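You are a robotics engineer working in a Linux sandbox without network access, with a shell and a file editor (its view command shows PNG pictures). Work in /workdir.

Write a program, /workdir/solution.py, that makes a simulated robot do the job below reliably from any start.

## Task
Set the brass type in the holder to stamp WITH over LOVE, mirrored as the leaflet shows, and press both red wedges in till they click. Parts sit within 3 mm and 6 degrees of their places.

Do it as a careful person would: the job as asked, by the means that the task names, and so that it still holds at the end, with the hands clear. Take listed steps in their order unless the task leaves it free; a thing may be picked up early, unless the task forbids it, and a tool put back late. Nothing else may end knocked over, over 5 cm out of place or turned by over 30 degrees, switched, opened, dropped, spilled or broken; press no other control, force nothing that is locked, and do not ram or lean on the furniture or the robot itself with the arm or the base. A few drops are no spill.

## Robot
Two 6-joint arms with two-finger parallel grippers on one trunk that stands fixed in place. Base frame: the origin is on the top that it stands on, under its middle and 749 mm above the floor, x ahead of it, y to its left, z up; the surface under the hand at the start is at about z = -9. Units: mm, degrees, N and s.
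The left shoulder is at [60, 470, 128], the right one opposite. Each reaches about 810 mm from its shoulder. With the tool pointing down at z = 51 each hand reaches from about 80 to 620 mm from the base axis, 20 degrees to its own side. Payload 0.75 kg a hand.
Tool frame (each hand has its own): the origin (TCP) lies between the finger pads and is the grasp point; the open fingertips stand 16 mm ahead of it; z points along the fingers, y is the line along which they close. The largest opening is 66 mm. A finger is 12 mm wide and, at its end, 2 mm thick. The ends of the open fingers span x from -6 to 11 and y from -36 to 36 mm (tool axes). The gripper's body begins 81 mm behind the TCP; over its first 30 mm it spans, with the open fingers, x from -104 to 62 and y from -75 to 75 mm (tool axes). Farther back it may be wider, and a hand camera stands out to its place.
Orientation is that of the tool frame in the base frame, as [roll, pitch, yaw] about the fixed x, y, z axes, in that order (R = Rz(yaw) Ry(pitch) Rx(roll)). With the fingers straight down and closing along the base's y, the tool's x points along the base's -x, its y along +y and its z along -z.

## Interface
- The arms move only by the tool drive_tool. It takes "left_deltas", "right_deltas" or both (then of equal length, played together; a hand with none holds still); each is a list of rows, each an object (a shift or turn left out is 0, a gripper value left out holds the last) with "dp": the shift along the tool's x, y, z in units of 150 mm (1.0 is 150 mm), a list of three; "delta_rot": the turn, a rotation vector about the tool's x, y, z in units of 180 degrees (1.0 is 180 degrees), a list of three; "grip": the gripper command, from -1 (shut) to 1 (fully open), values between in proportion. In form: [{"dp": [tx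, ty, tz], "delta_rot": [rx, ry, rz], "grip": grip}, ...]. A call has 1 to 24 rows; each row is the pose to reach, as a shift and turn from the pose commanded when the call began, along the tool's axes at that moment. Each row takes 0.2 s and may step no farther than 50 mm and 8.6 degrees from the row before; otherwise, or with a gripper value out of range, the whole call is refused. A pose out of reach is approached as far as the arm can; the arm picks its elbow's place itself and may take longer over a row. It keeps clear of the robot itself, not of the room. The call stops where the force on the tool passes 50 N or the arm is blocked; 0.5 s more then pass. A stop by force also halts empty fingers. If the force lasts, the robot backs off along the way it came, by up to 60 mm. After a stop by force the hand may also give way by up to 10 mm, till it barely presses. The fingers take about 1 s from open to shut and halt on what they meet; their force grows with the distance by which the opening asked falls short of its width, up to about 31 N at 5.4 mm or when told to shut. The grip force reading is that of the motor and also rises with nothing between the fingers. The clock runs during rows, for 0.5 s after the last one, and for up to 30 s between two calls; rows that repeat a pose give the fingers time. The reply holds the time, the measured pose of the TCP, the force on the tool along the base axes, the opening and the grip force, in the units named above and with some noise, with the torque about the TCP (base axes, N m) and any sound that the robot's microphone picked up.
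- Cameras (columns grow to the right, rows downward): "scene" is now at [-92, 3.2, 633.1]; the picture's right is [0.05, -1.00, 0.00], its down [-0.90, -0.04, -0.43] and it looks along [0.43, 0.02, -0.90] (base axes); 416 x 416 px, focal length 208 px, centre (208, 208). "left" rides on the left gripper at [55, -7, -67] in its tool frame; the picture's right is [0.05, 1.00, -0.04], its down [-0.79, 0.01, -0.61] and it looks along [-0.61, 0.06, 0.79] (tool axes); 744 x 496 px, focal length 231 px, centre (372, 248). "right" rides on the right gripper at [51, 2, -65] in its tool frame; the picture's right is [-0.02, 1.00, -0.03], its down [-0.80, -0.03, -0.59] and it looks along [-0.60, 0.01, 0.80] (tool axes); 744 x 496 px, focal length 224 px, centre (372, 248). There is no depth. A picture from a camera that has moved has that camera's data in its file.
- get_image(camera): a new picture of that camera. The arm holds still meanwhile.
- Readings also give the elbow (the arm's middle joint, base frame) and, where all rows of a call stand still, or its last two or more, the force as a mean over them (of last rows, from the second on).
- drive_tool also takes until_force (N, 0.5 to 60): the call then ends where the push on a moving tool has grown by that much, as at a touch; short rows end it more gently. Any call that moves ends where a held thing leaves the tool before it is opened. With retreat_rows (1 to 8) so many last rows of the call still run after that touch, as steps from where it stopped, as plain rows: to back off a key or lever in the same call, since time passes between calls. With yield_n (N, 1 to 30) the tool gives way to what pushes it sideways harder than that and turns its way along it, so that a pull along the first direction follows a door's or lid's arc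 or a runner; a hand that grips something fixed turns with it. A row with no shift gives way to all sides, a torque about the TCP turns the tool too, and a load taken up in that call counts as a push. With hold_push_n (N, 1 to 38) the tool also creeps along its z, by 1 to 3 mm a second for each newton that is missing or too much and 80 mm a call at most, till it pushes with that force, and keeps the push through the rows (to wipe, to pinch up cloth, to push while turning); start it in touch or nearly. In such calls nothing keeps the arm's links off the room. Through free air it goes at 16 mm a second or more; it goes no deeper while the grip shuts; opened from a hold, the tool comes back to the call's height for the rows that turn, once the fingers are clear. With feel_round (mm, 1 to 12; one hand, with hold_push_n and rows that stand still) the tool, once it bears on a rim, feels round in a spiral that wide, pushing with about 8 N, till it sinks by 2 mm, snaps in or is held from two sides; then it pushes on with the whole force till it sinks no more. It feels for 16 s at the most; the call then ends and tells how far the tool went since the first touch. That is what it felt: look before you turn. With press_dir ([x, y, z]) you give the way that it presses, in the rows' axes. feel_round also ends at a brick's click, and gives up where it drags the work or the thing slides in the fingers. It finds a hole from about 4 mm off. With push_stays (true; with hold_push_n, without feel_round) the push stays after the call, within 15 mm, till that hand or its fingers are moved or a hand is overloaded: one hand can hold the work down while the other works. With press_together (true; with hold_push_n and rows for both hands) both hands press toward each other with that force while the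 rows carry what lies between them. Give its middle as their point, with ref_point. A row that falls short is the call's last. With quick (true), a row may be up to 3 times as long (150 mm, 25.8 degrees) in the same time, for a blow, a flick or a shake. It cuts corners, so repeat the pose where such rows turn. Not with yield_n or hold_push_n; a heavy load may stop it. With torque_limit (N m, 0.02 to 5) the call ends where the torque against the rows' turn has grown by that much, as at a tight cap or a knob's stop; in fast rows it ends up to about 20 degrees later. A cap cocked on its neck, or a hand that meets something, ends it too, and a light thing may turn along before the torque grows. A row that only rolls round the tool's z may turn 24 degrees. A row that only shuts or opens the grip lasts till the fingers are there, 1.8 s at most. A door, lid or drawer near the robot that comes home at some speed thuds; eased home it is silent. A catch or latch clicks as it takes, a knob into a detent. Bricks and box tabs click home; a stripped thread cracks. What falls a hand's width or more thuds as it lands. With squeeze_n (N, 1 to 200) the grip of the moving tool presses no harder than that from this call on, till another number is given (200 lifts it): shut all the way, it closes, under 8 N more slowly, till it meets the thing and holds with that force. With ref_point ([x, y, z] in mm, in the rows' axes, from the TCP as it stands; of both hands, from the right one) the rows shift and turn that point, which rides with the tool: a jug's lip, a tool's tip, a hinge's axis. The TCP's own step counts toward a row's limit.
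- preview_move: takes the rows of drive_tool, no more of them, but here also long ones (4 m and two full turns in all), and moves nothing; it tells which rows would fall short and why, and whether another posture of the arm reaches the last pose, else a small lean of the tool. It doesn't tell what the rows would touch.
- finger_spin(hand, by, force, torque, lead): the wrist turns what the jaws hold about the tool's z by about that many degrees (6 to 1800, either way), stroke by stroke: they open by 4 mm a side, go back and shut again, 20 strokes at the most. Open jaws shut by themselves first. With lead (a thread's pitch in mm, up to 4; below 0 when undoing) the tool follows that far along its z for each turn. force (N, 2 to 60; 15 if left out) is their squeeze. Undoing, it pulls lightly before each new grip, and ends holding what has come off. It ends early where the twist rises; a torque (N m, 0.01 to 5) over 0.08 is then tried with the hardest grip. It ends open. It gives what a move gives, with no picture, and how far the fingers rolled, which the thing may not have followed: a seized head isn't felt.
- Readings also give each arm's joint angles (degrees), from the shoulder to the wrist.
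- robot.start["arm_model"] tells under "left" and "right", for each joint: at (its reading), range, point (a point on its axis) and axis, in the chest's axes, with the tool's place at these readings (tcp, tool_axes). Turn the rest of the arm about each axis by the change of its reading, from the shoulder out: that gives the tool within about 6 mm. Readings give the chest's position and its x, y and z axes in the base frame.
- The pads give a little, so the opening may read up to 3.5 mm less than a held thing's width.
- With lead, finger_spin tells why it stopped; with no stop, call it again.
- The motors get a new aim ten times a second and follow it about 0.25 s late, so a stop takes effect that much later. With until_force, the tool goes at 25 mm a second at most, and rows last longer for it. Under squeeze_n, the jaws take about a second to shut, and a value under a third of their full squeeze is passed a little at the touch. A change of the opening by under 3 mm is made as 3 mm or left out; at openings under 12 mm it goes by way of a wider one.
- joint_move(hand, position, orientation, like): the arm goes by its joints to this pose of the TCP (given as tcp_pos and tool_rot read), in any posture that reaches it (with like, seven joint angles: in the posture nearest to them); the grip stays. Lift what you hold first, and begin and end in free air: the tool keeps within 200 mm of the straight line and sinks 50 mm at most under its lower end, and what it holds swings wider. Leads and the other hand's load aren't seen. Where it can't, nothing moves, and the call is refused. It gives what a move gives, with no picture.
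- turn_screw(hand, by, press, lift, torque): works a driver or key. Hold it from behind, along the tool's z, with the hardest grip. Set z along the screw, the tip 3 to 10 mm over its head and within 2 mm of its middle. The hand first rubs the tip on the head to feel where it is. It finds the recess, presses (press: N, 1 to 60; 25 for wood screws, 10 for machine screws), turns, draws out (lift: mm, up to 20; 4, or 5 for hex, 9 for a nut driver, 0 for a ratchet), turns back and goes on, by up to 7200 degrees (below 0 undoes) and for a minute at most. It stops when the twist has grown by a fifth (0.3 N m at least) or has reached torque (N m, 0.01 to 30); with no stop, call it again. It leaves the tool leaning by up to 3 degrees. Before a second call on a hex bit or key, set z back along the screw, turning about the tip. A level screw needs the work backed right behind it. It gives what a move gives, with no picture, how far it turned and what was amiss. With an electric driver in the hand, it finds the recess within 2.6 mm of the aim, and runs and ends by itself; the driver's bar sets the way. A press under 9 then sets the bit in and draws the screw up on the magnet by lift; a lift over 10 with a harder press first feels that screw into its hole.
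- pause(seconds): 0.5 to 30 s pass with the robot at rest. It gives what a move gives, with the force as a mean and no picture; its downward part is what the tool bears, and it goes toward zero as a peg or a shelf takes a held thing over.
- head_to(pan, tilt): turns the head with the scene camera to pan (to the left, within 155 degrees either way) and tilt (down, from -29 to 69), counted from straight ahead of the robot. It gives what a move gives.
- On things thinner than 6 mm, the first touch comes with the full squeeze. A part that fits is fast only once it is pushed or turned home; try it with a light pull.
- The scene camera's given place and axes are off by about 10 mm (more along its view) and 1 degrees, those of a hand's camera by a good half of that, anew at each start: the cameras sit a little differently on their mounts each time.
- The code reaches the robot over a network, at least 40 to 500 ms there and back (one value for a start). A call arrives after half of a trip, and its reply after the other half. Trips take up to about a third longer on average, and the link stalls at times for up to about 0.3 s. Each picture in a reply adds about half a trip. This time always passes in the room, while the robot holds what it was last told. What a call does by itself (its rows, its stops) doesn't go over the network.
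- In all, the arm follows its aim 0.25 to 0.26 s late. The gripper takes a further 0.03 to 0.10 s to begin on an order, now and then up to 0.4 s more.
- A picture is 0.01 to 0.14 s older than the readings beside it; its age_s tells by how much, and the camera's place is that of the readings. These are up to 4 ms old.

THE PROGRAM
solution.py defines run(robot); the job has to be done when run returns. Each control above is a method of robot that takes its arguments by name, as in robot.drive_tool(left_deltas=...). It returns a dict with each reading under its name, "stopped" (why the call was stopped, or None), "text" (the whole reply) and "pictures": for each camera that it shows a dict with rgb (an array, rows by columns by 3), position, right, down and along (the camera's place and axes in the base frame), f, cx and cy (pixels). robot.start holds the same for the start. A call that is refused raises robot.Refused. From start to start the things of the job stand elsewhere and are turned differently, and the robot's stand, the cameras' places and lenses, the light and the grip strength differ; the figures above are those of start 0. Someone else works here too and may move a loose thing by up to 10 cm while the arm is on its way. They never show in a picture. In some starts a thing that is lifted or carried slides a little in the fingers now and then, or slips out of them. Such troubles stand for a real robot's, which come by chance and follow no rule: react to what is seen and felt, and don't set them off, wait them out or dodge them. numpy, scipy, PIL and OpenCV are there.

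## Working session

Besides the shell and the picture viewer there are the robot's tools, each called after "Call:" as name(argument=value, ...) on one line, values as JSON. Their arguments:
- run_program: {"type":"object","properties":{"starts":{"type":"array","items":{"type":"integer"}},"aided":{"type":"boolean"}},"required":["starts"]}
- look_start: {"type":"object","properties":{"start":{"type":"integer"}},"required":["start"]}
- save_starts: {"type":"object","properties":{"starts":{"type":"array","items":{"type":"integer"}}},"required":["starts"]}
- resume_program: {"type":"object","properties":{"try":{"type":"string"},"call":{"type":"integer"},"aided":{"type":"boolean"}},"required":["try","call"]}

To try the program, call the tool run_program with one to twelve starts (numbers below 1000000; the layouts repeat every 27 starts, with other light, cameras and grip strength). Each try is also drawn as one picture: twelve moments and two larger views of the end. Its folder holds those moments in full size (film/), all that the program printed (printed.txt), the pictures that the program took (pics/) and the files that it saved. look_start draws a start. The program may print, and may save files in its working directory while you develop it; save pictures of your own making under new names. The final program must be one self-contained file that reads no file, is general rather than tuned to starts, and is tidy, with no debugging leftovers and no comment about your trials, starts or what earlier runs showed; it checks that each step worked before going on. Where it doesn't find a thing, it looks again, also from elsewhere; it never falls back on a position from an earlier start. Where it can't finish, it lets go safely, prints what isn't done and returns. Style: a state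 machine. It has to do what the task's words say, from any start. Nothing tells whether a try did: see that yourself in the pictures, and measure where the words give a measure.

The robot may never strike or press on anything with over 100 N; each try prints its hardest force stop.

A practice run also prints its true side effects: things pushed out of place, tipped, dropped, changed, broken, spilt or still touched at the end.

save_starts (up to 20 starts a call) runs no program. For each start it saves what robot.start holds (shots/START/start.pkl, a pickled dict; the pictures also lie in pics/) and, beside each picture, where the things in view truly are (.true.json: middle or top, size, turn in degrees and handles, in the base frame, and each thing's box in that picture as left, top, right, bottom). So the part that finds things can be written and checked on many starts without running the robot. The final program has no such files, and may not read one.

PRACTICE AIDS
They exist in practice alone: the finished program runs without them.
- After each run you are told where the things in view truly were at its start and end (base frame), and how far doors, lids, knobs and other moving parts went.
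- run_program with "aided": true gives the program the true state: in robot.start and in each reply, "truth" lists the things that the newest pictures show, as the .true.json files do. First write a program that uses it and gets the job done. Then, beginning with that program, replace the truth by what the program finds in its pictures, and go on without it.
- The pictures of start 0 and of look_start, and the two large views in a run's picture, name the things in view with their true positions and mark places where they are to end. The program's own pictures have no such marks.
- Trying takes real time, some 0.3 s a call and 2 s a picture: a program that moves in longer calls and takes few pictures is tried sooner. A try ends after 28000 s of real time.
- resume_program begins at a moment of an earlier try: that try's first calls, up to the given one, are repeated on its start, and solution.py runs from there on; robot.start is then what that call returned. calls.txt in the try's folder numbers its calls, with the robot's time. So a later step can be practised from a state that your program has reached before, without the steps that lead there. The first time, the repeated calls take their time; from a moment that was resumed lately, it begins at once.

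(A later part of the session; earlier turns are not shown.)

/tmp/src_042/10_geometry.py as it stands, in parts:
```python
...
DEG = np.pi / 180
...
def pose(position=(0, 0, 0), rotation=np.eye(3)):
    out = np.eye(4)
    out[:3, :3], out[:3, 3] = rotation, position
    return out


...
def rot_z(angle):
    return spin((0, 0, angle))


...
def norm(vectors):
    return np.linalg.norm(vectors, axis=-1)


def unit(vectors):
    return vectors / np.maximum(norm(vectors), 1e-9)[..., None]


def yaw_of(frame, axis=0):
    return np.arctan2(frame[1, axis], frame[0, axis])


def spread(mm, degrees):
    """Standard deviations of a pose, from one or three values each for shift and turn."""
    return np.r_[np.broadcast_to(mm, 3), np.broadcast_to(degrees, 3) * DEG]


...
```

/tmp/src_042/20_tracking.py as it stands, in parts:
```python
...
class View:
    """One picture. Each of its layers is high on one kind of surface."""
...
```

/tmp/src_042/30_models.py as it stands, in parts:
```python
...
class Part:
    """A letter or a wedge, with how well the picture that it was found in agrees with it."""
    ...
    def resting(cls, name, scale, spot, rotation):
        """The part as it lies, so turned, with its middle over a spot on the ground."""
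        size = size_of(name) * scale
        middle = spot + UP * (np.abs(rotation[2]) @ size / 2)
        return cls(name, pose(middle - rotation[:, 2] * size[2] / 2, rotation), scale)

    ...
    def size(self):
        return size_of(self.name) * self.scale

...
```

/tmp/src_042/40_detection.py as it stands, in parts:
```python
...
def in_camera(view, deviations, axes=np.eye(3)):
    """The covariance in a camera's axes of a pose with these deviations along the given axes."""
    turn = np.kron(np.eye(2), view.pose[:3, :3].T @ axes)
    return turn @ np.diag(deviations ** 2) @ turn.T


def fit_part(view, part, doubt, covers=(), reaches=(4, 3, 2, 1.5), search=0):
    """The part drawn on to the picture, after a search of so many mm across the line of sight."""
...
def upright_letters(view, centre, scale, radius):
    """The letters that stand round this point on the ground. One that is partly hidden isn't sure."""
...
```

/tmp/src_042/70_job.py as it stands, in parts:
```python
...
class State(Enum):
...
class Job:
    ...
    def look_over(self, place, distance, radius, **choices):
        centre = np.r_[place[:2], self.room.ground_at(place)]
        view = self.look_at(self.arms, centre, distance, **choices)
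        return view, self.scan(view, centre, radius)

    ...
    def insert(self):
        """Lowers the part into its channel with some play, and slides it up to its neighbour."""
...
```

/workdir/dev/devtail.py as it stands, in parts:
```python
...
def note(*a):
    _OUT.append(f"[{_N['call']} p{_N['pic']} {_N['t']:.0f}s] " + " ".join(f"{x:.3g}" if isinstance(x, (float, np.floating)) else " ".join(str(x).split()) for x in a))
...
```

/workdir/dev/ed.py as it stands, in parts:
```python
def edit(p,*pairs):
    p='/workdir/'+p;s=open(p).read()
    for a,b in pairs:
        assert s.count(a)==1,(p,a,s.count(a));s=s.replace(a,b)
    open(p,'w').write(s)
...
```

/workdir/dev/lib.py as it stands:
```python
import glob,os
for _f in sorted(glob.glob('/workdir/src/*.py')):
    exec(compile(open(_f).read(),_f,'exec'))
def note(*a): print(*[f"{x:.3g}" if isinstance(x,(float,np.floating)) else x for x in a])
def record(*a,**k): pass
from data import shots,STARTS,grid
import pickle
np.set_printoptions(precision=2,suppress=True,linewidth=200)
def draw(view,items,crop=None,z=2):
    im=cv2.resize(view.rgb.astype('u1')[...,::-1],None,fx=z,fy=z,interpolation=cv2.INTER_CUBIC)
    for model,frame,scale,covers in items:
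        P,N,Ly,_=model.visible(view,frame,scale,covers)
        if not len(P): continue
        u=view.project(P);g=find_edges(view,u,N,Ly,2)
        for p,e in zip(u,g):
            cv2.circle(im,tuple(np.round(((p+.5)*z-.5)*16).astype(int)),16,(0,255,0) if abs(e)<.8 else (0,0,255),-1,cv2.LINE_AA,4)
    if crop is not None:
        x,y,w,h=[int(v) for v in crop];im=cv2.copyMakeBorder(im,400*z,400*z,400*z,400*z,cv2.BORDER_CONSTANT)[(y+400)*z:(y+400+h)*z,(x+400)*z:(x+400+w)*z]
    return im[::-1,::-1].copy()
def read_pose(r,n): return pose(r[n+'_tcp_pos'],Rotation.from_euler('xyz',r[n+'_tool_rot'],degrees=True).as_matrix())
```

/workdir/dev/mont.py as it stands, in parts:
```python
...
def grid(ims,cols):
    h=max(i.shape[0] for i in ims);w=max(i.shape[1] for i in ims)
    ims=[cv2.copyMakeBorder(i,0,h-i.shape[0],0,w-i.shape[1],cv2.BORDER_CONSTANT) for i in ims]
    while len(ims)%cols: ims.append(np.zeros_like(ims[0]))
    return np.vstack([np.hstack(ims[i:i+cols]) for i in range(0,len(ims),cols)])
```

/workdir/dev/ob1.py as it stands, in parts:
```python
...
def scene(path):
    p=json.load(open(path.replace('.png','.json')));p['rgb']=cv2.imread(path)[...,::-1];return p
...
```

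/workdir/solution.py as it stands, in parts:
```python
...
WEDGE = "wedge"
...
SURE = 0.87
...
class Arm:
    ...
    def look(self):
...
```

View /tmp/m.png

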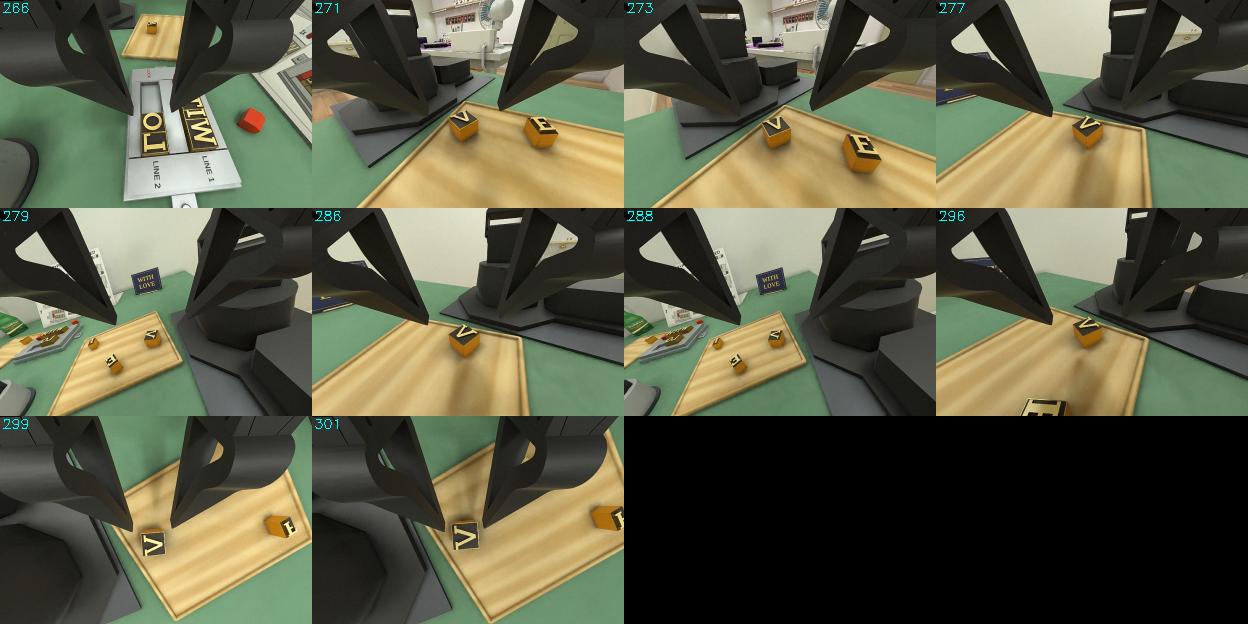

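```bash
cd /workdir/dev && cat > /tmp/j229.py <<'E'
import sys;sys.path.insert(0,'/workdir/dev')
from ob1 import *
for n in (271,273,277,286,296):
    v=View(scene(f'/workdir/runs/043_start229/pics/{n}_right.png'))
    L=upright_letters(v,np.array([77,-308,2.]),1.05,130)
    p=Part.resting('V',1.05,np.array([77,-308,2.]),rot_z(163*DEG))
    f=fit_part(v,p,in_camera(v,spread(8,5)),search=14)
    g=fit_part(v,f,in_camera(v,spread(3,(1,1,4))),search=5)
    print(n,[(l.name,round(l.score,2),round(yaw_of(l.frame)/DEG)) for l in L],'tracked',round(f.score,2),round(g.score,2),'slant',round(np.degrees(np.arccos(unit(v.pose[:3,3]-g.middle)[2]))))
E
python3 /tmp/j229.py; grep -n "def inspect" -A18 ../src/70_job.py; grep -n "def track_part" -A10 ../src/70_job.py; for r in ../runs/*_start{13,40,67,121}; do [ -d $r ] && echo $r && grep -n -i "examine\|out of reach" $r/printed.txt | head -4; done
```

```text
271 [('E', np.float64(0.91), -54), ('V', np.float64(0.87), 162)] tracked 0.87 0.87 slant 49
273 [('E', np.float64(0.92), -55), ('V', np.float64(0.89), 162)] tracked 0.89 0.89 slant 45
277 [('V', np.float64(0.91), 161)] tracked 0.91 0.91 slant 46
286 [('V', np.float64(0.91), 161)] tracked 0.91 0.91 slant 46
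296 [('V', np.float64(0.9), 162)] tracked 0.89 0.89 slant 50
360:    def inspect(self):
361-        """Looks at the part from close by, since it may have been moved."""
362-        part, seen = self.part, []
363-        choices = dict(yaws=around(110 * self.setbacks)) if self.setbacks else {}
364-        with suppress(NoWay):
365-            _, seen = self.look_over(part.middle, 150, 110, slant=15, **choices)
366-        same = [each for each in seen if each.name == part.name and norm(each.middle - part.middle) < 45]
367-        if same:
368-            self.part = min(same, key=lambda each: norm(each.middle - part.middle))
369-            self.loose = [each for each in self.loose if each is not part]
370-            return State.PLAN if self.part.score >= SURE else State.EXAMINE
371-        moved = any(each.name == part.name != WEDGE or norm(each.middle - part.middle) < 15
372-                    for each in seen if each.score >= SURE)
373-        return State.CHOOSE if moved else State.EXAMINE
374-
375-    def examine(self):
376-        """Looks from all round at a part that doesn't stand as expected."""
377-        guess, views = self.part, []
378-        for yaw in range(-144, 145, 72):
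211:    def track_part(self, search=0):
212-        view, part = self.arm.look(), self.part
213-        covers = self.covers(view, part.middle, part)
214-        seen = fit_part(view, part, in_camera(view, spread(3, (1, 1, 4))), covers, search=search)
215-        note("track", seen.score, difference(seen.frame, part.frame) / spread(1, 1), "ground", seen.ground)  #dev
216-        if seen.score < (0.45 if part.tumbled else 0.68):
217-            raise Setback(f"the {part.name} is no longer where it was")
218-        part.frame = seen.frame
219-
220-    def see_in_hand(self):
221-        """Checks that the part is still held, and how. Gives the view, or None if that isn't clear from it."""
../runs/020_start13
../runs/021_start13
../runs/036_start40
17:EXAMINE: the right hand has no clear path
../runs/034_start121
```

```bash
cd /workdir/dev && cat > retry.py <<'E'
from ob1 import *
rows=[]
for run in sys.argv[1:]:
    fs=[f for f in sorted(glob.glob(f'/workdir/runs/{run}/pics/*.png'),key=lambda f:int(os.path.basename(f).split('_')[0])) if 'scene' not in f][2:]
    P=[scene(f) for f in fs];A=np.array([np.r_[p['along'],p['right']] for p in P])
    g=np.r_[0,np.cumsum(norm(np.diff(A,axis=0))>0.06)];size=np.bincount(g)[g]
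    ref={}
    for f,p in list(zip(fs,P))[:8]: ref.setdefault(f.split('_')[-1],[]).append(p['rgb'].mean(2))
    for i in range(10,len(fs)-1):
        r=np.median(ref[fs[i].split('_')[-1]],0);m=(r>75);m[:330]=0;m[:,:250]=0;m[:,500:]=0
        narrow=(P[i]['rgb'].mean(2)[m]<60).mean()>0.25
        if narrow and size[i]<=2 and g[i+1]!=g[i] and size[i-size[i]]==1:
            ims=[]
            for j in (i-size[i],i,i+1):
                im=cv2.resize(cv2.imread(fs[j])[::-1,::-1],None,fx=.28,fy=.28,interpolation=cv2.INTER_AREA);cv2.putText(im,run[-3:]+' '+os.path.basename(fs[j])[:3],(2,12),0,.45,(255,255,0));ims.append(im)
            rows.append(np.hstack(ims));print(run,fs[i][-14:])
cv2.imwrite('/tmp/m.png',grid(rows[:10],2))
E
python3 retry.py 042_start219 042_start222 042_start226 043_start227 043_start233 043_start234
```

```text
042_start219 /183_right.png
042_start219 /190_right.png
042_start222 s/258_left.png
042_start226 s/112_left.png
042_start226 s/395_left.png
043_start227 s/056_left.png
043_start227 /174_right.png
043_start227 s/335_left.png
043_start233 s/193_left.png
043_start234 s/349_left.png
043_start234 s/368_left.png
```

View /tmp/m.png

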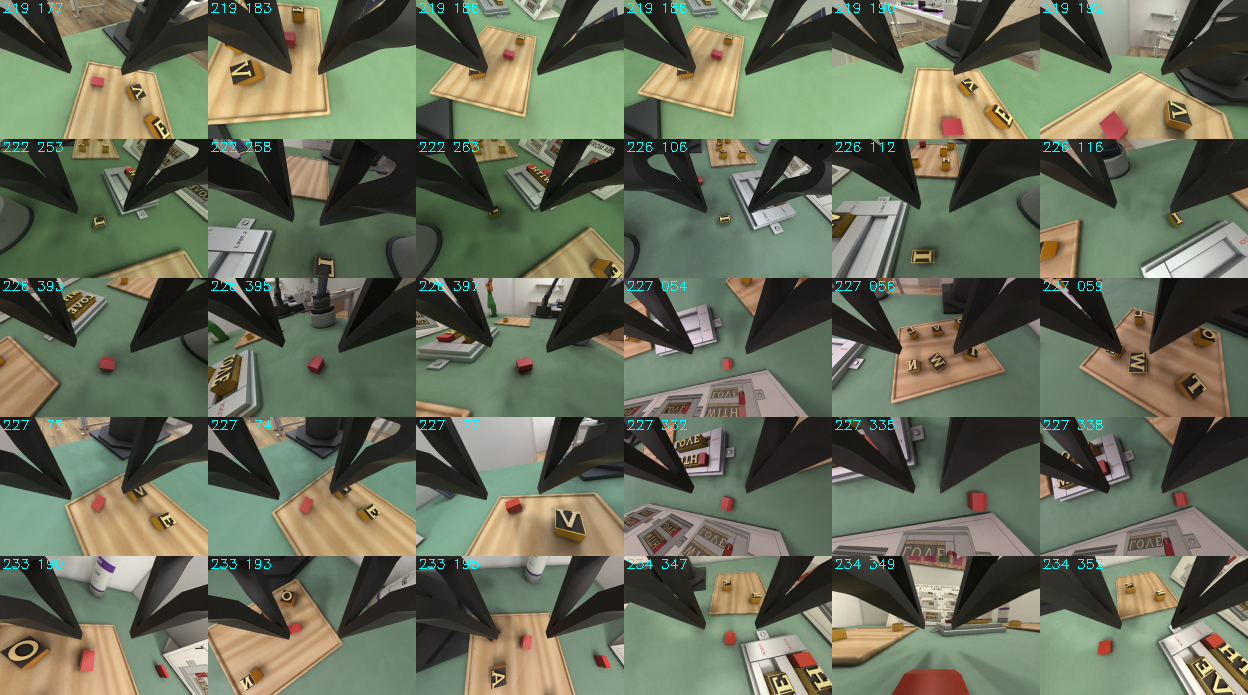

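```bash
cd /workdir/dev && python3 - <<'E'
from ed import *
edit('src/70_job.py',("""    def track_part(self, search=0):
        view, part = self.arm.look(), self.part
        covers = self.covers(view, part.middle, part)
        seen = fit_part(view, part, in_camera(view, spread(3, (1, 1, 4))), covers, search=search)
""",'''    def part_in(self, view, search):
        """The part at hand as this view shows it, close to where it was last seen."""
        covers = self.covers(view, self.part.middle, self.part)
        return fit_part(view, self.part, in_camera(view, spread(3, (1, 1, 4))), covers, search=search)

    def track_part(self, search=0):
        part, seen = self.part, self.part_in(self.arm.look(), search)
'''),('''        """Looks at the part from close by, since it may have been moved."""
        part, seen = self.part, []
''','''        """Looks at the part from close by, since it may have been moved."""
        part, seen = self.part, []
        well_read = part.name != WEDGE and part.score >= SURE and not part.tumbled and not self.setbacks
'''),("""            _, seen = self.look_over(part.middle, 150, 110, slant=15, **choices)
""","""            view, seen = self.look_over(part.middle, 150, 110, slant=15, **choices)
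            if well_read and part in self.loose and self.part_in(view, 5).score > 0.8:
                return State.PLAN
"""))
E
cd .. && python3 build.py final && awk 'length>120' solution.py | wc -l && python3 dev/unused.py; grep -c "note(\|#dev" solution.py; diff /tmp/solution_042.py solution.py; cp solution.py /tmp/solution_045.py; cp -r src /tmp/src_045; md5sum solution.py
```

```text
2186 lines
0
unused def run
0
1828a1829,1833
>     def part_in(self, view, search):
>         """The part at hand as this view shows it, close to where it was last seen."""
>         covers = self.covers(view, self.part.middle, self.part)
>         return fit_part(view, self.part, in_camera(view, spread(3, (1, 1, 4))), covers, search=search)
> 
1830,1832c1835
<         view, part = self.arm.look(), self.part
<         covers = self.covers(view, part.middle, part)
<         seen = fit_part(view, part, in_camera(view, spread(3, (1, 1, 4))), covers, search=search)
---
>         part, seen = self.part, self.part_in(self.arm.look(), search)
1975a1979
>         well_read = part.name != WEDGE and part.score >= SURE and not part.tumbled and not self.setbacks
1978c1982,1984
<             _, seen = self.look_over(part.middle, 150, 110, slant=15, **choices)
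---
>             view, seen = self.look_over(part.middle, 150, 110, slant=15, **choices)
>             if well_read and part in self.loose and self.part_in(view, 5).score > 0.8:
>                 return State.PLAN
fcd63edf9c4e24d666c50248085e98bc  solution.py
```

Call:
run_program(starts=[256,283,310,245,246,247,248,249,250])

```text
start 256: the program ran to its end; ended at 867 s after 411 calls; force stops 0; side effects: none; picture: runs/045_start256/film.png
truly, at the start (base frame, mm): letter w type middle [297.0, 279.0, 14.0], turned -144.0 degrees; letter i type middle [106.0, -225.0, 14.0], turned -41.0 degrees; letter t type middle [190.0, 278.0, 14.0], turned -10.0 degrees; letter h type middle [219.0, 400.0, 14.0], turned 128.0 degrees; letter l type middle [309.0, 345.0, 14.0], turned -125.0 degrees; letter o type middle [43.0, -171.0, 14.0], turned -51.0 degrees; letter v type middle [77.0, -308.0, 14.0], turned 163.0 degrees; letter e type middle [40.0, -228.0, 14.0], turned -54.0 degrees; locking wedge middle [328.0, 42.0, 5.0], turned -49.0 degrees; locking wedge middle [160.0, -282.0, 13.0], turned -110.0 degrees; glue remover bottle middle [457.0, 495.0, 109.0], turned -31.0 degrees; type setting leaflet middle [482.0, 61.0, 123.0], turned -91.0 degrees; letter f type middle [122.0, -146.0, 12.0], turned -81.0 degrees; wooden type tray middle [257.0, 314.0, 1.0], turned -103.0 degrees; letter a type middle [214.0, 324.0, 12.0], turned -103.0 degrees; letter n type middle [283.0, 235.0, 14.0], turned -103.0 degrees
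truly, at the end (base frame, mm): letter w type middle [241.0, 26.0, 21.0], turned -91.0 degrees; letter i type middle [242.0, 48.0, 21.0], turned -91.0 degrees; letter t type middle [242.0, 65.0, 21.0], turned -91.0 degrees; letter h type middle [242.0, 88.0, 21.0], turned 89.0 degrees; letter l type middle [189.0, 21.0, 21.0], turned -91.0 degrees; letter o type middle [190.0, 43.0, 21.0], turned -91.0 degrees; letter v type middle [191.0, 69.0, 21.0], turned -91.0 degrees; letter e type middle [191.0, 92.0, 21.0], turned -91.0 degrees; locking wedge middle [191.0, 111.0, 21.0], turned 89.0 degrees; locking wedge middle [242.0, 110.0, 21.0], turned 90.0 degrees; glue remover bottle middle [457.0, 495.0, 109.0], turned -31.0 degrees; letter a type middle [214.0, 324.0, 12.0], turned -103.0 degrees; wooden type tray middle [257.0, 314.0, 1.0], turned -103.0 degrees; framed proof middle [435.0, -310.0, 44.0], turned -106.0 degrees; letter n type middle [283.0, 235.0, 14.0], turned -103.0 degrees; wooden type tray middle [90.0, -223.0, 1.0], turned -81.0 degrees
PUT_DOWN: the right arm was stopped: stopped in row 6 (right hand): the held thing left the tool; the commanded pose is now the measured one
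PICK: the right arm was stopped: stopped in row 8 (right hand): the held thing left the tool; the commanded pose is now the measured one

start 283: the program ran to its end; ended at 777 s after 378 calls; force stops 0; side effects: none; picture: runs/045_start283/film.png
truly, at the start (base frame, mm): letter w type middle [297.0, 279.0, 14.0], turned -144.0 degrees; letter i type middle [106.0, -225.0, 14.0], turned -41.0 degrees; letter t type middle [190.0, 278.0, 14.0], turned -10.0 degrees; letter h type middle [219.0, 400.0, 14.0], turned 128.0 degrees; letter l type middle [309.0, 345.0, 14.0], turned -125.0 degrees; letter o type middle [43.0, -171.0, 14.0], turned -51.0 degrees; letter v type middle [77.0, -308.0, 14.0], turned 163.0 degrees; letter e type middle [40.0, -228.0, 14.0], turned -54.0 degrees; locking wedge middle [328.0, 42.0, 5.0], turned -49.0 degrees; locking wedge middle [160.0, -282.0, 13.0], turned -110.0 degrees; framed proof middle [435.0, -310.0, 44.0], turned -106.0 degrees; glue remover bottle middle [457.0, 495.0, 109.0], turned -31.0 degrees; letter a type middle [214.0, 324.0, 12.0], turned -103.0 degrees; wooden type tray middle [257.0, 314.0, 1.0], turned -103.0 degrees; letter n type middle [283.0, 235.0, 14.0], turned -103.0 degrees; type setting leaflet middle [482.0, 61.0, 123.0], turned -91.0 degrees
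truly, at the end (base frame, mm): letter w type middle [241.0, 26.0, 21.0], turned -91.0 degrees; letter i type middle [241.0, 48.0, 21.0], turned 89.0 degrees; letter t type middle [242.0, 65.0, 21.0], turned -91.0 degrees; letter h type middle [242.0, 88.0, 21.0], turned 89.0 degrees; letter l type middle [190.0, 21.0, 21.0], turned -91.0 degrees; letter o type middle [191.0, 43.0, 21.0], turned -91.0 degrees; letter v type middle [191.0, 68.0, 21.0], turned -91.0 degrees; letter e type middle [191.0, 91.0, 21.0], turned -91.0 degrees; locking wedge middle [191.0, 111.0, 21.0], turned 88.0 degrees; locking wedge middle [242.0, 110.0, 21.0], turned 89.0 degrees; glue remover bottle middle [457.0, 495.0, 109.0], turned -31.0 degrees; letter a type middle [214.0, 324.0, 12.0], turned -103.0 degrees; wooden type tray middle [257.0, 314.0, 1.0], turned -103.0 degrees; framed proof middle [435.0, -310.0, 44.0], turned -106.0 degrees; letter n type middle [283.0, 235.0, 14.0], turned -103.0 degrees; wooden type tray middle [90.0, -223.0, 1.0], turned -81.0 degrees

start 310: the program ran to its end; ended at 822 s after 376 calls; force stops 0; side effects: none; picture: runs/045_start310/film.png
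truly, at the start (base frame, mm): letter w type middle [297.0, 279.0, 14.0], turned -144.0 degrees; letter i type middle [106.0, -225.0, 14.0], turned -41.0 degrees; letter t type middle [190.0, 278.0, 14.0], turned -10.0 degrees; letter h type middle [219.0, 400.0, 14.0], turned 128.0 degrees; letter l type middle [309.0, 345.0, 14.0], turned -125.0 degrees; letter o type middle [43.0, -171.0, 14.0], turned -51.0 degrees; letter v type middle [77.0, -308.0, 14.0], turned 163.0 degrees; letter e type middle [40.0, -228.0, 14.0], turned -54.0 degrees; locking wedge middle [328.0, 42.0, 5.0], turned -49.0 degrees; locking wedge middle [160.0, -282.0, 13.0], turned -110.0 degrees; glue remover bottle middle [457.0, 495.0, 109.0], turned -31.0 degrees; type setting leaflet middle [482.0, 61.0, 123.0], turned -91.0 degrees; letter f type middle [122.0, -146.0, 12.0], turned -81.0 degrees; letter n type middle [283.0, 235.0, 14.0], turned -103.0 degrees; wooden type tray middle [257.0, 314.0, 1.0], turned -103.0 degrees; letter a type middle [214.0, 324.0, 12.0], turned -103.0 degrees
truly, at the end (base frame, mm): letter w type middle [241.0, 26.0, 21.0], turned -91.0 degrees; letter i type middle [242.0, 48.0, 21.0], turned 89.0 degrees; letter t type middle [242.0, 65.0, 21.0], turned -91.0 degrees; letter h type middle [242.0, 88.0, 21.0], turned 89.0 degrees; letter l type middle [190.0, 21.0, 21.0], turned -91.0 degrees; letter o type middle [190.0, 43.0, 21.0], turned -91.0 degrees; letter v type middle [191.0, 69.0, 21.0], turned -91.0 degrees; letter e type middle [191.0, 92.0, 21.0], turned -91.0 degrees; locking wedge middle [191.0, 111.0, 21.0], turned 88.0 degrees; locking wedge middle [242.0, 110.0, 21.0], turned 90.0 degrees; glue remover bottle middle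 [457.0, 495.0, 109.0], turned -31.0 degrees; letter a type middle [214.0, 324.0, 12.0], turned -103.0 degrees; wooden type tray middle [257.0, 314.0, 1.0], turned -103.0 degrees; framed proof middle [435.0, -310.0, 44.0], turned -106.0 degrees; letter n type middle [283.0, 235.0, 14.0], turned -103.0 degrees; wooden type tray middle [90.0, -223.0, 1.0], turned -81.0 degrees
PUT_DOWN: the right arm was stopped: stopped in row 13 (right hand): the held thing left the tool; the commanded pose is now the measured one

start 245: the program ran to its end; ended at 578 s after 312 calls; force stops 0; side effects: none; picture: runs/045_start245/film.png
truly, at the start (base frame, mm): letter w type middle [333.0, 373.0, 13.0], turned 46.0 degrees; letter i type middle [388.0, -247.0, 13.0], turned -27.0 degrees; letter t type middle [320.0, 438.0, 13.0], turned 49.0 degrees; letter h type middle [226.0, 399.0, 13.0], turned -2.0 degrees; letter l type middle [272.0, -185.0, 13.0], turned 85.0 degrees; letter o type middle [292.0, 266.0, 13.0], turned -33.0 degrees; letter v type middle [281.0, -338.0, 13.0], turned 89.0 degrees; letter e type middle [296.0, -273.0, 13.0], turned 16.0 degrees; locking wedge middle [154.0, 282.0, 5.0], turned 163.0 degrees; locking wedge middle [372.0, -336.0, 13.0], turned -124.0 degrees; glue remover bottle middle [443.0, 544.0, 110.0], turned 161.0 degrees; letter n type middle [379.0, 288.0, 13.0], turned -71.0 degrees; wooden type tray middle [309.0, 346.0, 2.0], turned -71.0 degrees; letter f type middle [368.0, -181.0, 14.0], turned -83.0 degrees; letter a type middle [265.0, 331.0, 13.0], turned -71.0 degrees; wooden type tray middle [331.0, -264.0, 2.0], turned -83.0 degrees
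truly, at the end (base frame, mm): letter w type middle [362.0, -1.0, 21.0], turned -85.0 degrees; letter i type middle [360.0, 19.0, 21.0], turned 95.0 degrees; letter t type middle [359.0, 35.0, 21.0], turned -85.0 degrees; letter h type middle [357.0, 56.0, 21.0], turned -85.0 degrees; letter l type middle [315.0, -11.0, 21.0], turned -85.0 degrees; letter o type middle [314.0, 9.0, 21.0], turned -85.0 degrees; letter v type middle [311.0, 33.0, 21.0], turned -85.0 degrees; letter e type middle [309.0, 54.0, 21.0], turned -85.0 degrees; locking wedge middle [308.0, 71.0, 20.0], turned 95.0 degrees; locking wedge middle [355.0, 76.0, 20.0], turned -84.0 degrees; glue remover bottle middle [443.0, 544.0, 110.0], turned 161.0 degrees; letter a type middle [265.0, 331.0, 13.0], turned -71.0 degrees; wooden type tray middle [310.0, 346.0, 2.0], turned -71.0 degrees; letter n type middle [379.0, 288.0, 13.0], turned -71.0 degrees; glue bottle middle [519.0, -327.0, 84.0], turned 179.0 degrees; wooden type tray middle [331.0, -264.0, 2.0], turned -83.0 degrees

start 246: the program ran to its end; ended at 679 s after 344 calls; force stops 0; side effects: none; picture: runs/045_start246/film.png
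truly, at the start (base frame, mm): letter w type middle [386.0, 286.0, 9.0], turned -5.0 degrees; letter i type middle [332.0, -321.0, 9.0], turned -134.0 degrees; letter t type middle [337.0, 368.0, 9.0], turned 93.0 degrees; letter h type middle [311.0, -222.0, 9.0], turned 6.0 degrees; letter l type middle [397.0, 383.0, 9.0], turned 36.0 degrees; letter o type middle [291.0, 251.0, 9.0], turned 98.0 degrees; letter v type middle [228.0, -336.0, 9.0], turned -102.0 degrees; letter e type middle [236.0, -276.0, 9.0], turned -7.0 degrees; locking wedge middle [214.0, 92.0, 1.0], turned 98.0 degrees; locking wedge middle [287.0, -393.0, 9.0], turned 49.0 degrees; letter a type middle [309.0, 309.0, 9.0], turned -96.0 degrees; wooden type tray middle [351.0, 304.0, -3.0], turned -96.0 degrees; type setting leaflet middle [579.0, 44.0, 120.0], turned -88.0 degrees; letter n type middle [385.0, 227.0, 9.0], turned -96.0 degrees; letter f type middle [362.0, -274.0, 9.0], turned -128.0 degrees; wooden type tray middle [284.0, -305.0, -3.0], turned -128.0 degrees
truly, at the end (base frame, mm): letter w type middle [375.0, -25.0, 17.0], turned -87.0 degrees; letter i type middle [374.0, -4.0, 17.0], turned 93.0 degrees; letter t type middle [373.0, 12.0, 17.0], turned -87.0 degrees; letter h type middle [372.0, 34.0, 17.0], turned 93.0 degrees; letter l type middle [327.0, -33.0, 17.0], turned -87.0 degrees; letter o type middle [325.0, -12.0, 17.0], turned 93.0 degrees; letter v type middle [324.0, 12.0, 17.0], turned -87.0 degrees; letter e type middle [323.0, 34.0, 17.0], turned -87.0 degrees; locking wedge middle [322.0, 53.0, 16.0], turned -87.0 degrees; locking wedge middle [371.0, 55.0, 16.0], turned -87.0 degrees; letter a type middle [309.0, 309.0, 9.0], turned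 -96.0 degrees; wooden type tray middle [284.0, -305.0, -3.0], turned -128.0 degrees; wooden type tray middle [351.0, 304.0, -3.0], turned -96.0 degrees; letter f type middle [362.0, -274.0, 9.0], turned -128.0 degrees; letter n type middle [385.0, 227.0, 9.0], turned -96.0 degrees; framed proof middle [596.0, -344.0, 42.0], turned -153.0 degrees

start 247: the program ran to its end; ended at 864 s after 414 calls; force stops 0; side effects: none; picture: runs/045_start247/film.png
truly, at the start (base frame, mm): letter w type middle [260.0, 260.0, 9.0], turned 56.0 degrees; letter i type middle [349.0, -247.0, 9.0], turned 72.0 degrees; letter t type middle [251.0, -204.0, 9.0], turned 76.0 degrees; letter h type middle [149.0, 327.0, 9.0], turned -121.0 degrees; letter l type middle [213.0, 163.0, 9.0], turned -73.0 degrees; letter o type middle [252.0, -281.0, 9.0], turned 161.0 degrees; letter v type middle [256.0, -327.0, 9.0], turned 112.0 degrees; letter e type middle [324.0, -341.0, 9.0], turned -13.0 degrees; locking wedge middle [366.0, -2.0, 0.0], turned -34.0 degrees; locking wedge middle [254.0, 319.0, 8.0], turned 156.0 degrees; letter f type middle [338.0, -194.0, 8.0], turned -86.0 degrees; letter n type middle [296.0, 201.0, 9.0], turned -78.0 degrees; type setting leaflet middle [542.0, 73.0, 129.0], turned -87.0 degrees; wooden type tray middle [296.0, -269.0, -3.0], turned -86.0 degrees; wooden type tray middle [236.0, 262.0, -3.0], turned -78.0 degrees; letter a type middle [190.0, 252.0, 9.0], turned -78.0 degrees
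truly, at the end (base frame, mm): letter w type middle [301.0, -24.0, 16.0], turned -87.0 degrees; letter i type middle [300.0, -3.0, 16.0], turned 93.0 degrees; letter t type middle [299.0, 13.0, 16.0], turned -87.0 degrees; letter h type middle [298.0, 35.0, 16.0], turned 93.0 degrees; letter l type middle [253.0, -32.0, 16.0], turned -87.0 degrees; letter o type middle [252.0, -11.0, 16.0], turned -87.0 degrees; letter v type middle [250.0, 13.0, 16.0], turned -87.0 degrees; letter e type middle [249.0, 35.0, 16.0], turned -86.0 degrees; locking wedge middle [249.0, 53.0, 15.0], turned 93.0 degrees; locking wedge middle [297.0, 56.0, 15.0], turned 93.0 degrees; wooden type tray middle [296.0, -269.0, -3.0], turned -86.0 degrees; wooden type tray middle [236.0, 262.0, -3.0], turned -78.0 degrees; letter a type middle [190.0, 252.0, 9.0], turned -78.0 degrees; letter n type middle [296.0, 201.0, 9.0], turned -78.0 degrees; letter f type middle [338.0, -194.0, 8.0], turned -86.0 degrees; framed proof middle [556.0, -312.0, 43.0], turned -117.0 degrees
EXAMINE: the left arm was stopped: out of reach
PICK: the wedge is no longer where it was

start 248: the program ran to its end; ended at 713 s after 353 calls; force stops 0; side effects: none; picture: runs/045_start248/film.png
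truly, at the start (base frame, mm): letter w type middle [317.0, 311.0, 10.0], turned 3.0 degrees; letter i type middle [293.0, -279.0, 10.0], turned 29.0 degrees; letter t type middle [179.0, 346.0, 10.0], turned 150.0 degrees; letter h type middle [220.0, -179.0, 10.0], turned -172.0 degrees; letter l type middle [334.0, 364.0, 10.0], turned -49.0 degrees; letter o type middle [212.0, -317.0, 10.0], turned -45.0 degrees; letter v type middle [288.0, 447.0, 10.0], turned -9.0 degrees; letter e type middle [230.0, -246.0, 10.0], turned -143.0 degrees; locking wedge middle [375.0, -31.0, 1.0], turned -122.0 degrees; locking wedge middle [283.0, -325.0, 9.0], turned 69.0 degrees; letter f type middle [316.0, -200.0, 10.0], turned -95.0 degrees; type setting leaflet middle [546.0, 89.0, 126.0], turned -89.0 degrees; letter a type middle [238.0, 384.0, 8.0], turned -134.0 degrees; letter n type middle [253.0, 272.0, 9.0], turned -134.0 degrees; wooden type tray middle [270.0, 354.0, -3.0], turned -134.0 degrees; glue remover bottle middle [527.0, 448.0, 105.0], turned 45.0 degrees
truly, at the end (base frame, mm): letter w type middle [308.0, -14.0, 18.0], turned -90.0 degrees; letter i type middle [308.0, 9.0, 18.0], turned 90.0 degrees; letter t type middle [309.0, 26.0, 18.0], turned -90.0 degrees; letter h type middle [308.0, 49.0, 18.0], turned 90.0 degrees; letter l type middle [257.0, -19.0, 18.0], turned -90.0 degrees; letter o type middle [257.0, 3.0, 18.0], turned 90.0 degrees; letter v type middle [257.0, 28.0, 18.0], turned -90.0 degrees; letter e type middle [257.0, 51.0, 18.0], turned -90.0 degrees; locking wedge middle [257.0, 71.0, 17.0], turned 89.0 degrees; locking wedge middle [309.0, 71.0, 17.0], turned -90.0 degrees; letter a type middle [238.0, 384.0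, 8.0], turned -134.0 degrees; wooden type tray middle [270.0, 353.0, -3.0], turned -134.0 degrees; glue remover bottle middle [527.0, 448.0, 105.0], turned 45.0 degrees; letter n type middle [253.0, 272.0, 9.0], turned -134.0 degrees; wooden type tray middle [266.0, -267.0, -3.0], turned -95.0 degrees; letter f type middle [316.0, -200.0, 10.0], turned -95.0 degrees

start 249: the program ran to its end; ended at 705 s after 370 calls; force stops 0; side effects: none; picture: runs/045_start249/film.png
truly, at the start (base frame, mm): letter w type middle [278.0, 350.0, 13.0], turned 123.0 degrees; letter i type middle [289.0, -234.0, 13.0], turned -97.0 degrees; letter t type middle [204.0, -236.0, 13.0], turned 46.0 degrees; letter h type middle [201.0, -152.0, 13.0], turned 6.0 degrees; letter l type middle [190.0, -329.0, 13.0], turned 112.0 degrees; letter o type middle [291.0, 408.0, 13.0], turned 109.0 degrees; letter v type middle [222.0, 425.0, 13.0], turned 30.0 degrees; letter e type middle [187.0, 293.0, 13.0], turned 57.0 degrees; locking wedge middle [364.0, 71.0, 5.0], turned 180.0 degrees; locking wedge middle [264.0, -350.0, 12.0], turned -107.0 degrees; glue bottle middle [449.0, -221.0, 84.0], turned -164.0 degrees; letter f type middle [281.0, -176.0, 13.0], turned -92.0 degrees; letter n type middle [285.0, 274.0, 14.0], turned -96.0 degrees; wooden type tray middle [251.0, 356.0, 2.0], turned -96.0 degrees; letter a type middle [208.0, 361.0, 13.0], turned -96.0 degrees; type setting leaflet middle [515.0, 126.0, 131.0], turned -82.0 degrees
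truly, at the end (base frame, mm): letter w type middle [315.0, 17.0, 20.0], turned -87.0 degrees; letter i type middle [315.0, 37.0, 20.0], turned 93.0 degrees; letter t type middle [314.0, 52.0, 20.0], turned -87.0 degrees; letter h type middle [312.0, 73.0, 20.0], turned -87.0 degrees; letter l type middle [271.0, 10.0, 20.0], turned -87.0 degrees; letter o type middle [270.0, 29.0, 20.0], turned 93.0 degrees; letter v type middle [269.0, 52.0, 20.0], turned -87.0 degrees; letter e type middle [268.0, 72.0, 20.0], turned -87.0 degrees; locking wedge middle [266.0, 90.0, 19.0], turned 93.0 degrees; locking wedge middle [312.0, 92.0, 19.0], turned -87.0 degrees; glue bottle middle [401.0, -381.0, 84.0], turned -150.0 degrees; glue remover bottle middle [458.0, 518.0, 110.0], turned 118.0 degrees; letter a type middle [208.0, 361.0, 13.0], turned -96.0 degrees; wooden type tray middle [251.0, 356.0, 2.0], turned -96.0 degrees; letter n type middle [285.0, 274.0, 14.0], turned -96.0 degrees; wooden type tray middle [236.0, -252.0, 2.0], turned -92.0 degrees

start 250: the program ran to its end; ended at 746 s after 351 calls; force stops 0; side effects: none; picture: runs/045_start250/film.png
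truly, at the start (base frame, mm): letter w type middle [343.0, 272.0, 13.0], turned 125.0 degrees; letter i type middle [325.0, -295.0, 13.0], turned -10.0 degrees; letter t type middle [364.0, 344.0, 13.0], turned -11.0 degrees; letter h type middle [230.0, -209.0, 13.0], turned -71.0 degrees; letter l type middle [256.0, 217.0, 13.0], turned 165.0 degrees; letter o type middle [253.0, -266.0, 13.0], turned -166.0 degrees; letter v type middle [237.0, -342.0, 13.0], turned 29.0 degrees; letter e type middle [294.0, 355.0, 13.0], turned -32.0 degrees; locking wedge middle [359.0, -82.0, 4.0], turned -125.0 degrees; locking wedge middle [346.0, -351.0, 12.0], turned -69.0 degrees; letter n type middle [361.0, 192.0, 11.0], turned -95.0 degrees; letter a type middle [275.0, 276.0, 12.0], turned -95.0 degrees; letter f type middle [324.0, -199.0, 12.0], turned -88.0 degrees; wooden type tray middle [321.0, 272.0, 0.0], turned -95.0 degrees; type setting leaflet middle [550.0, -4.0, 121.0], turned -97.0 degrees; wooden type tray middle [281.0, -278.0, 0.0], turned -88.0 degrees
truly, at the end (base frame, mm): letter w type middle [308.0, -34.0, 20.0], turned -96.0 degrees; letter i type middle [310.0, -11.0, 20.0], turned 84.0 degrees; letter t type middle [312.0, 6.0, 20.0], turned -96.0 degrees; letter h type middle [314.0, 29.0, 20.0], turned -96.0 degrees; letter l type middle [256.0, -34.0, 20.0], turned -96.0 degrees; letter o type middle [258.0, -12.0, 20.0], turned -96.0 degrees; letter v type middle [260.0, 14.0, 20.0], turned -96.0 degrees; letter e type middle [264.0, 37.0, 20.0], turned -96.0 degrees; locking wedge middle [266.0, 57.0, 20.0], turned 83.0 degrees; locking wedge middle [317.0, 51.0, 20.0], turned 84.0 degrees; letter a type middle [275.0, 276.0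, 12.0], turned -95.0 degrees; wooden type tray middle [281.0, -278.0, 0.0], turned -88.0 degrees; wooden type tray middle [321.0, 272.0, 0.0], turned -95.0 degrees; framed proof middle [522.0, -437.0, 47.0], turned -146.0 degrees; letter f type middle [324.0, -199.0, 12.0], turned -88.0 degrees; letter n type middle [361.0, 192.0, 11.0], turned -95.0 degrees
```

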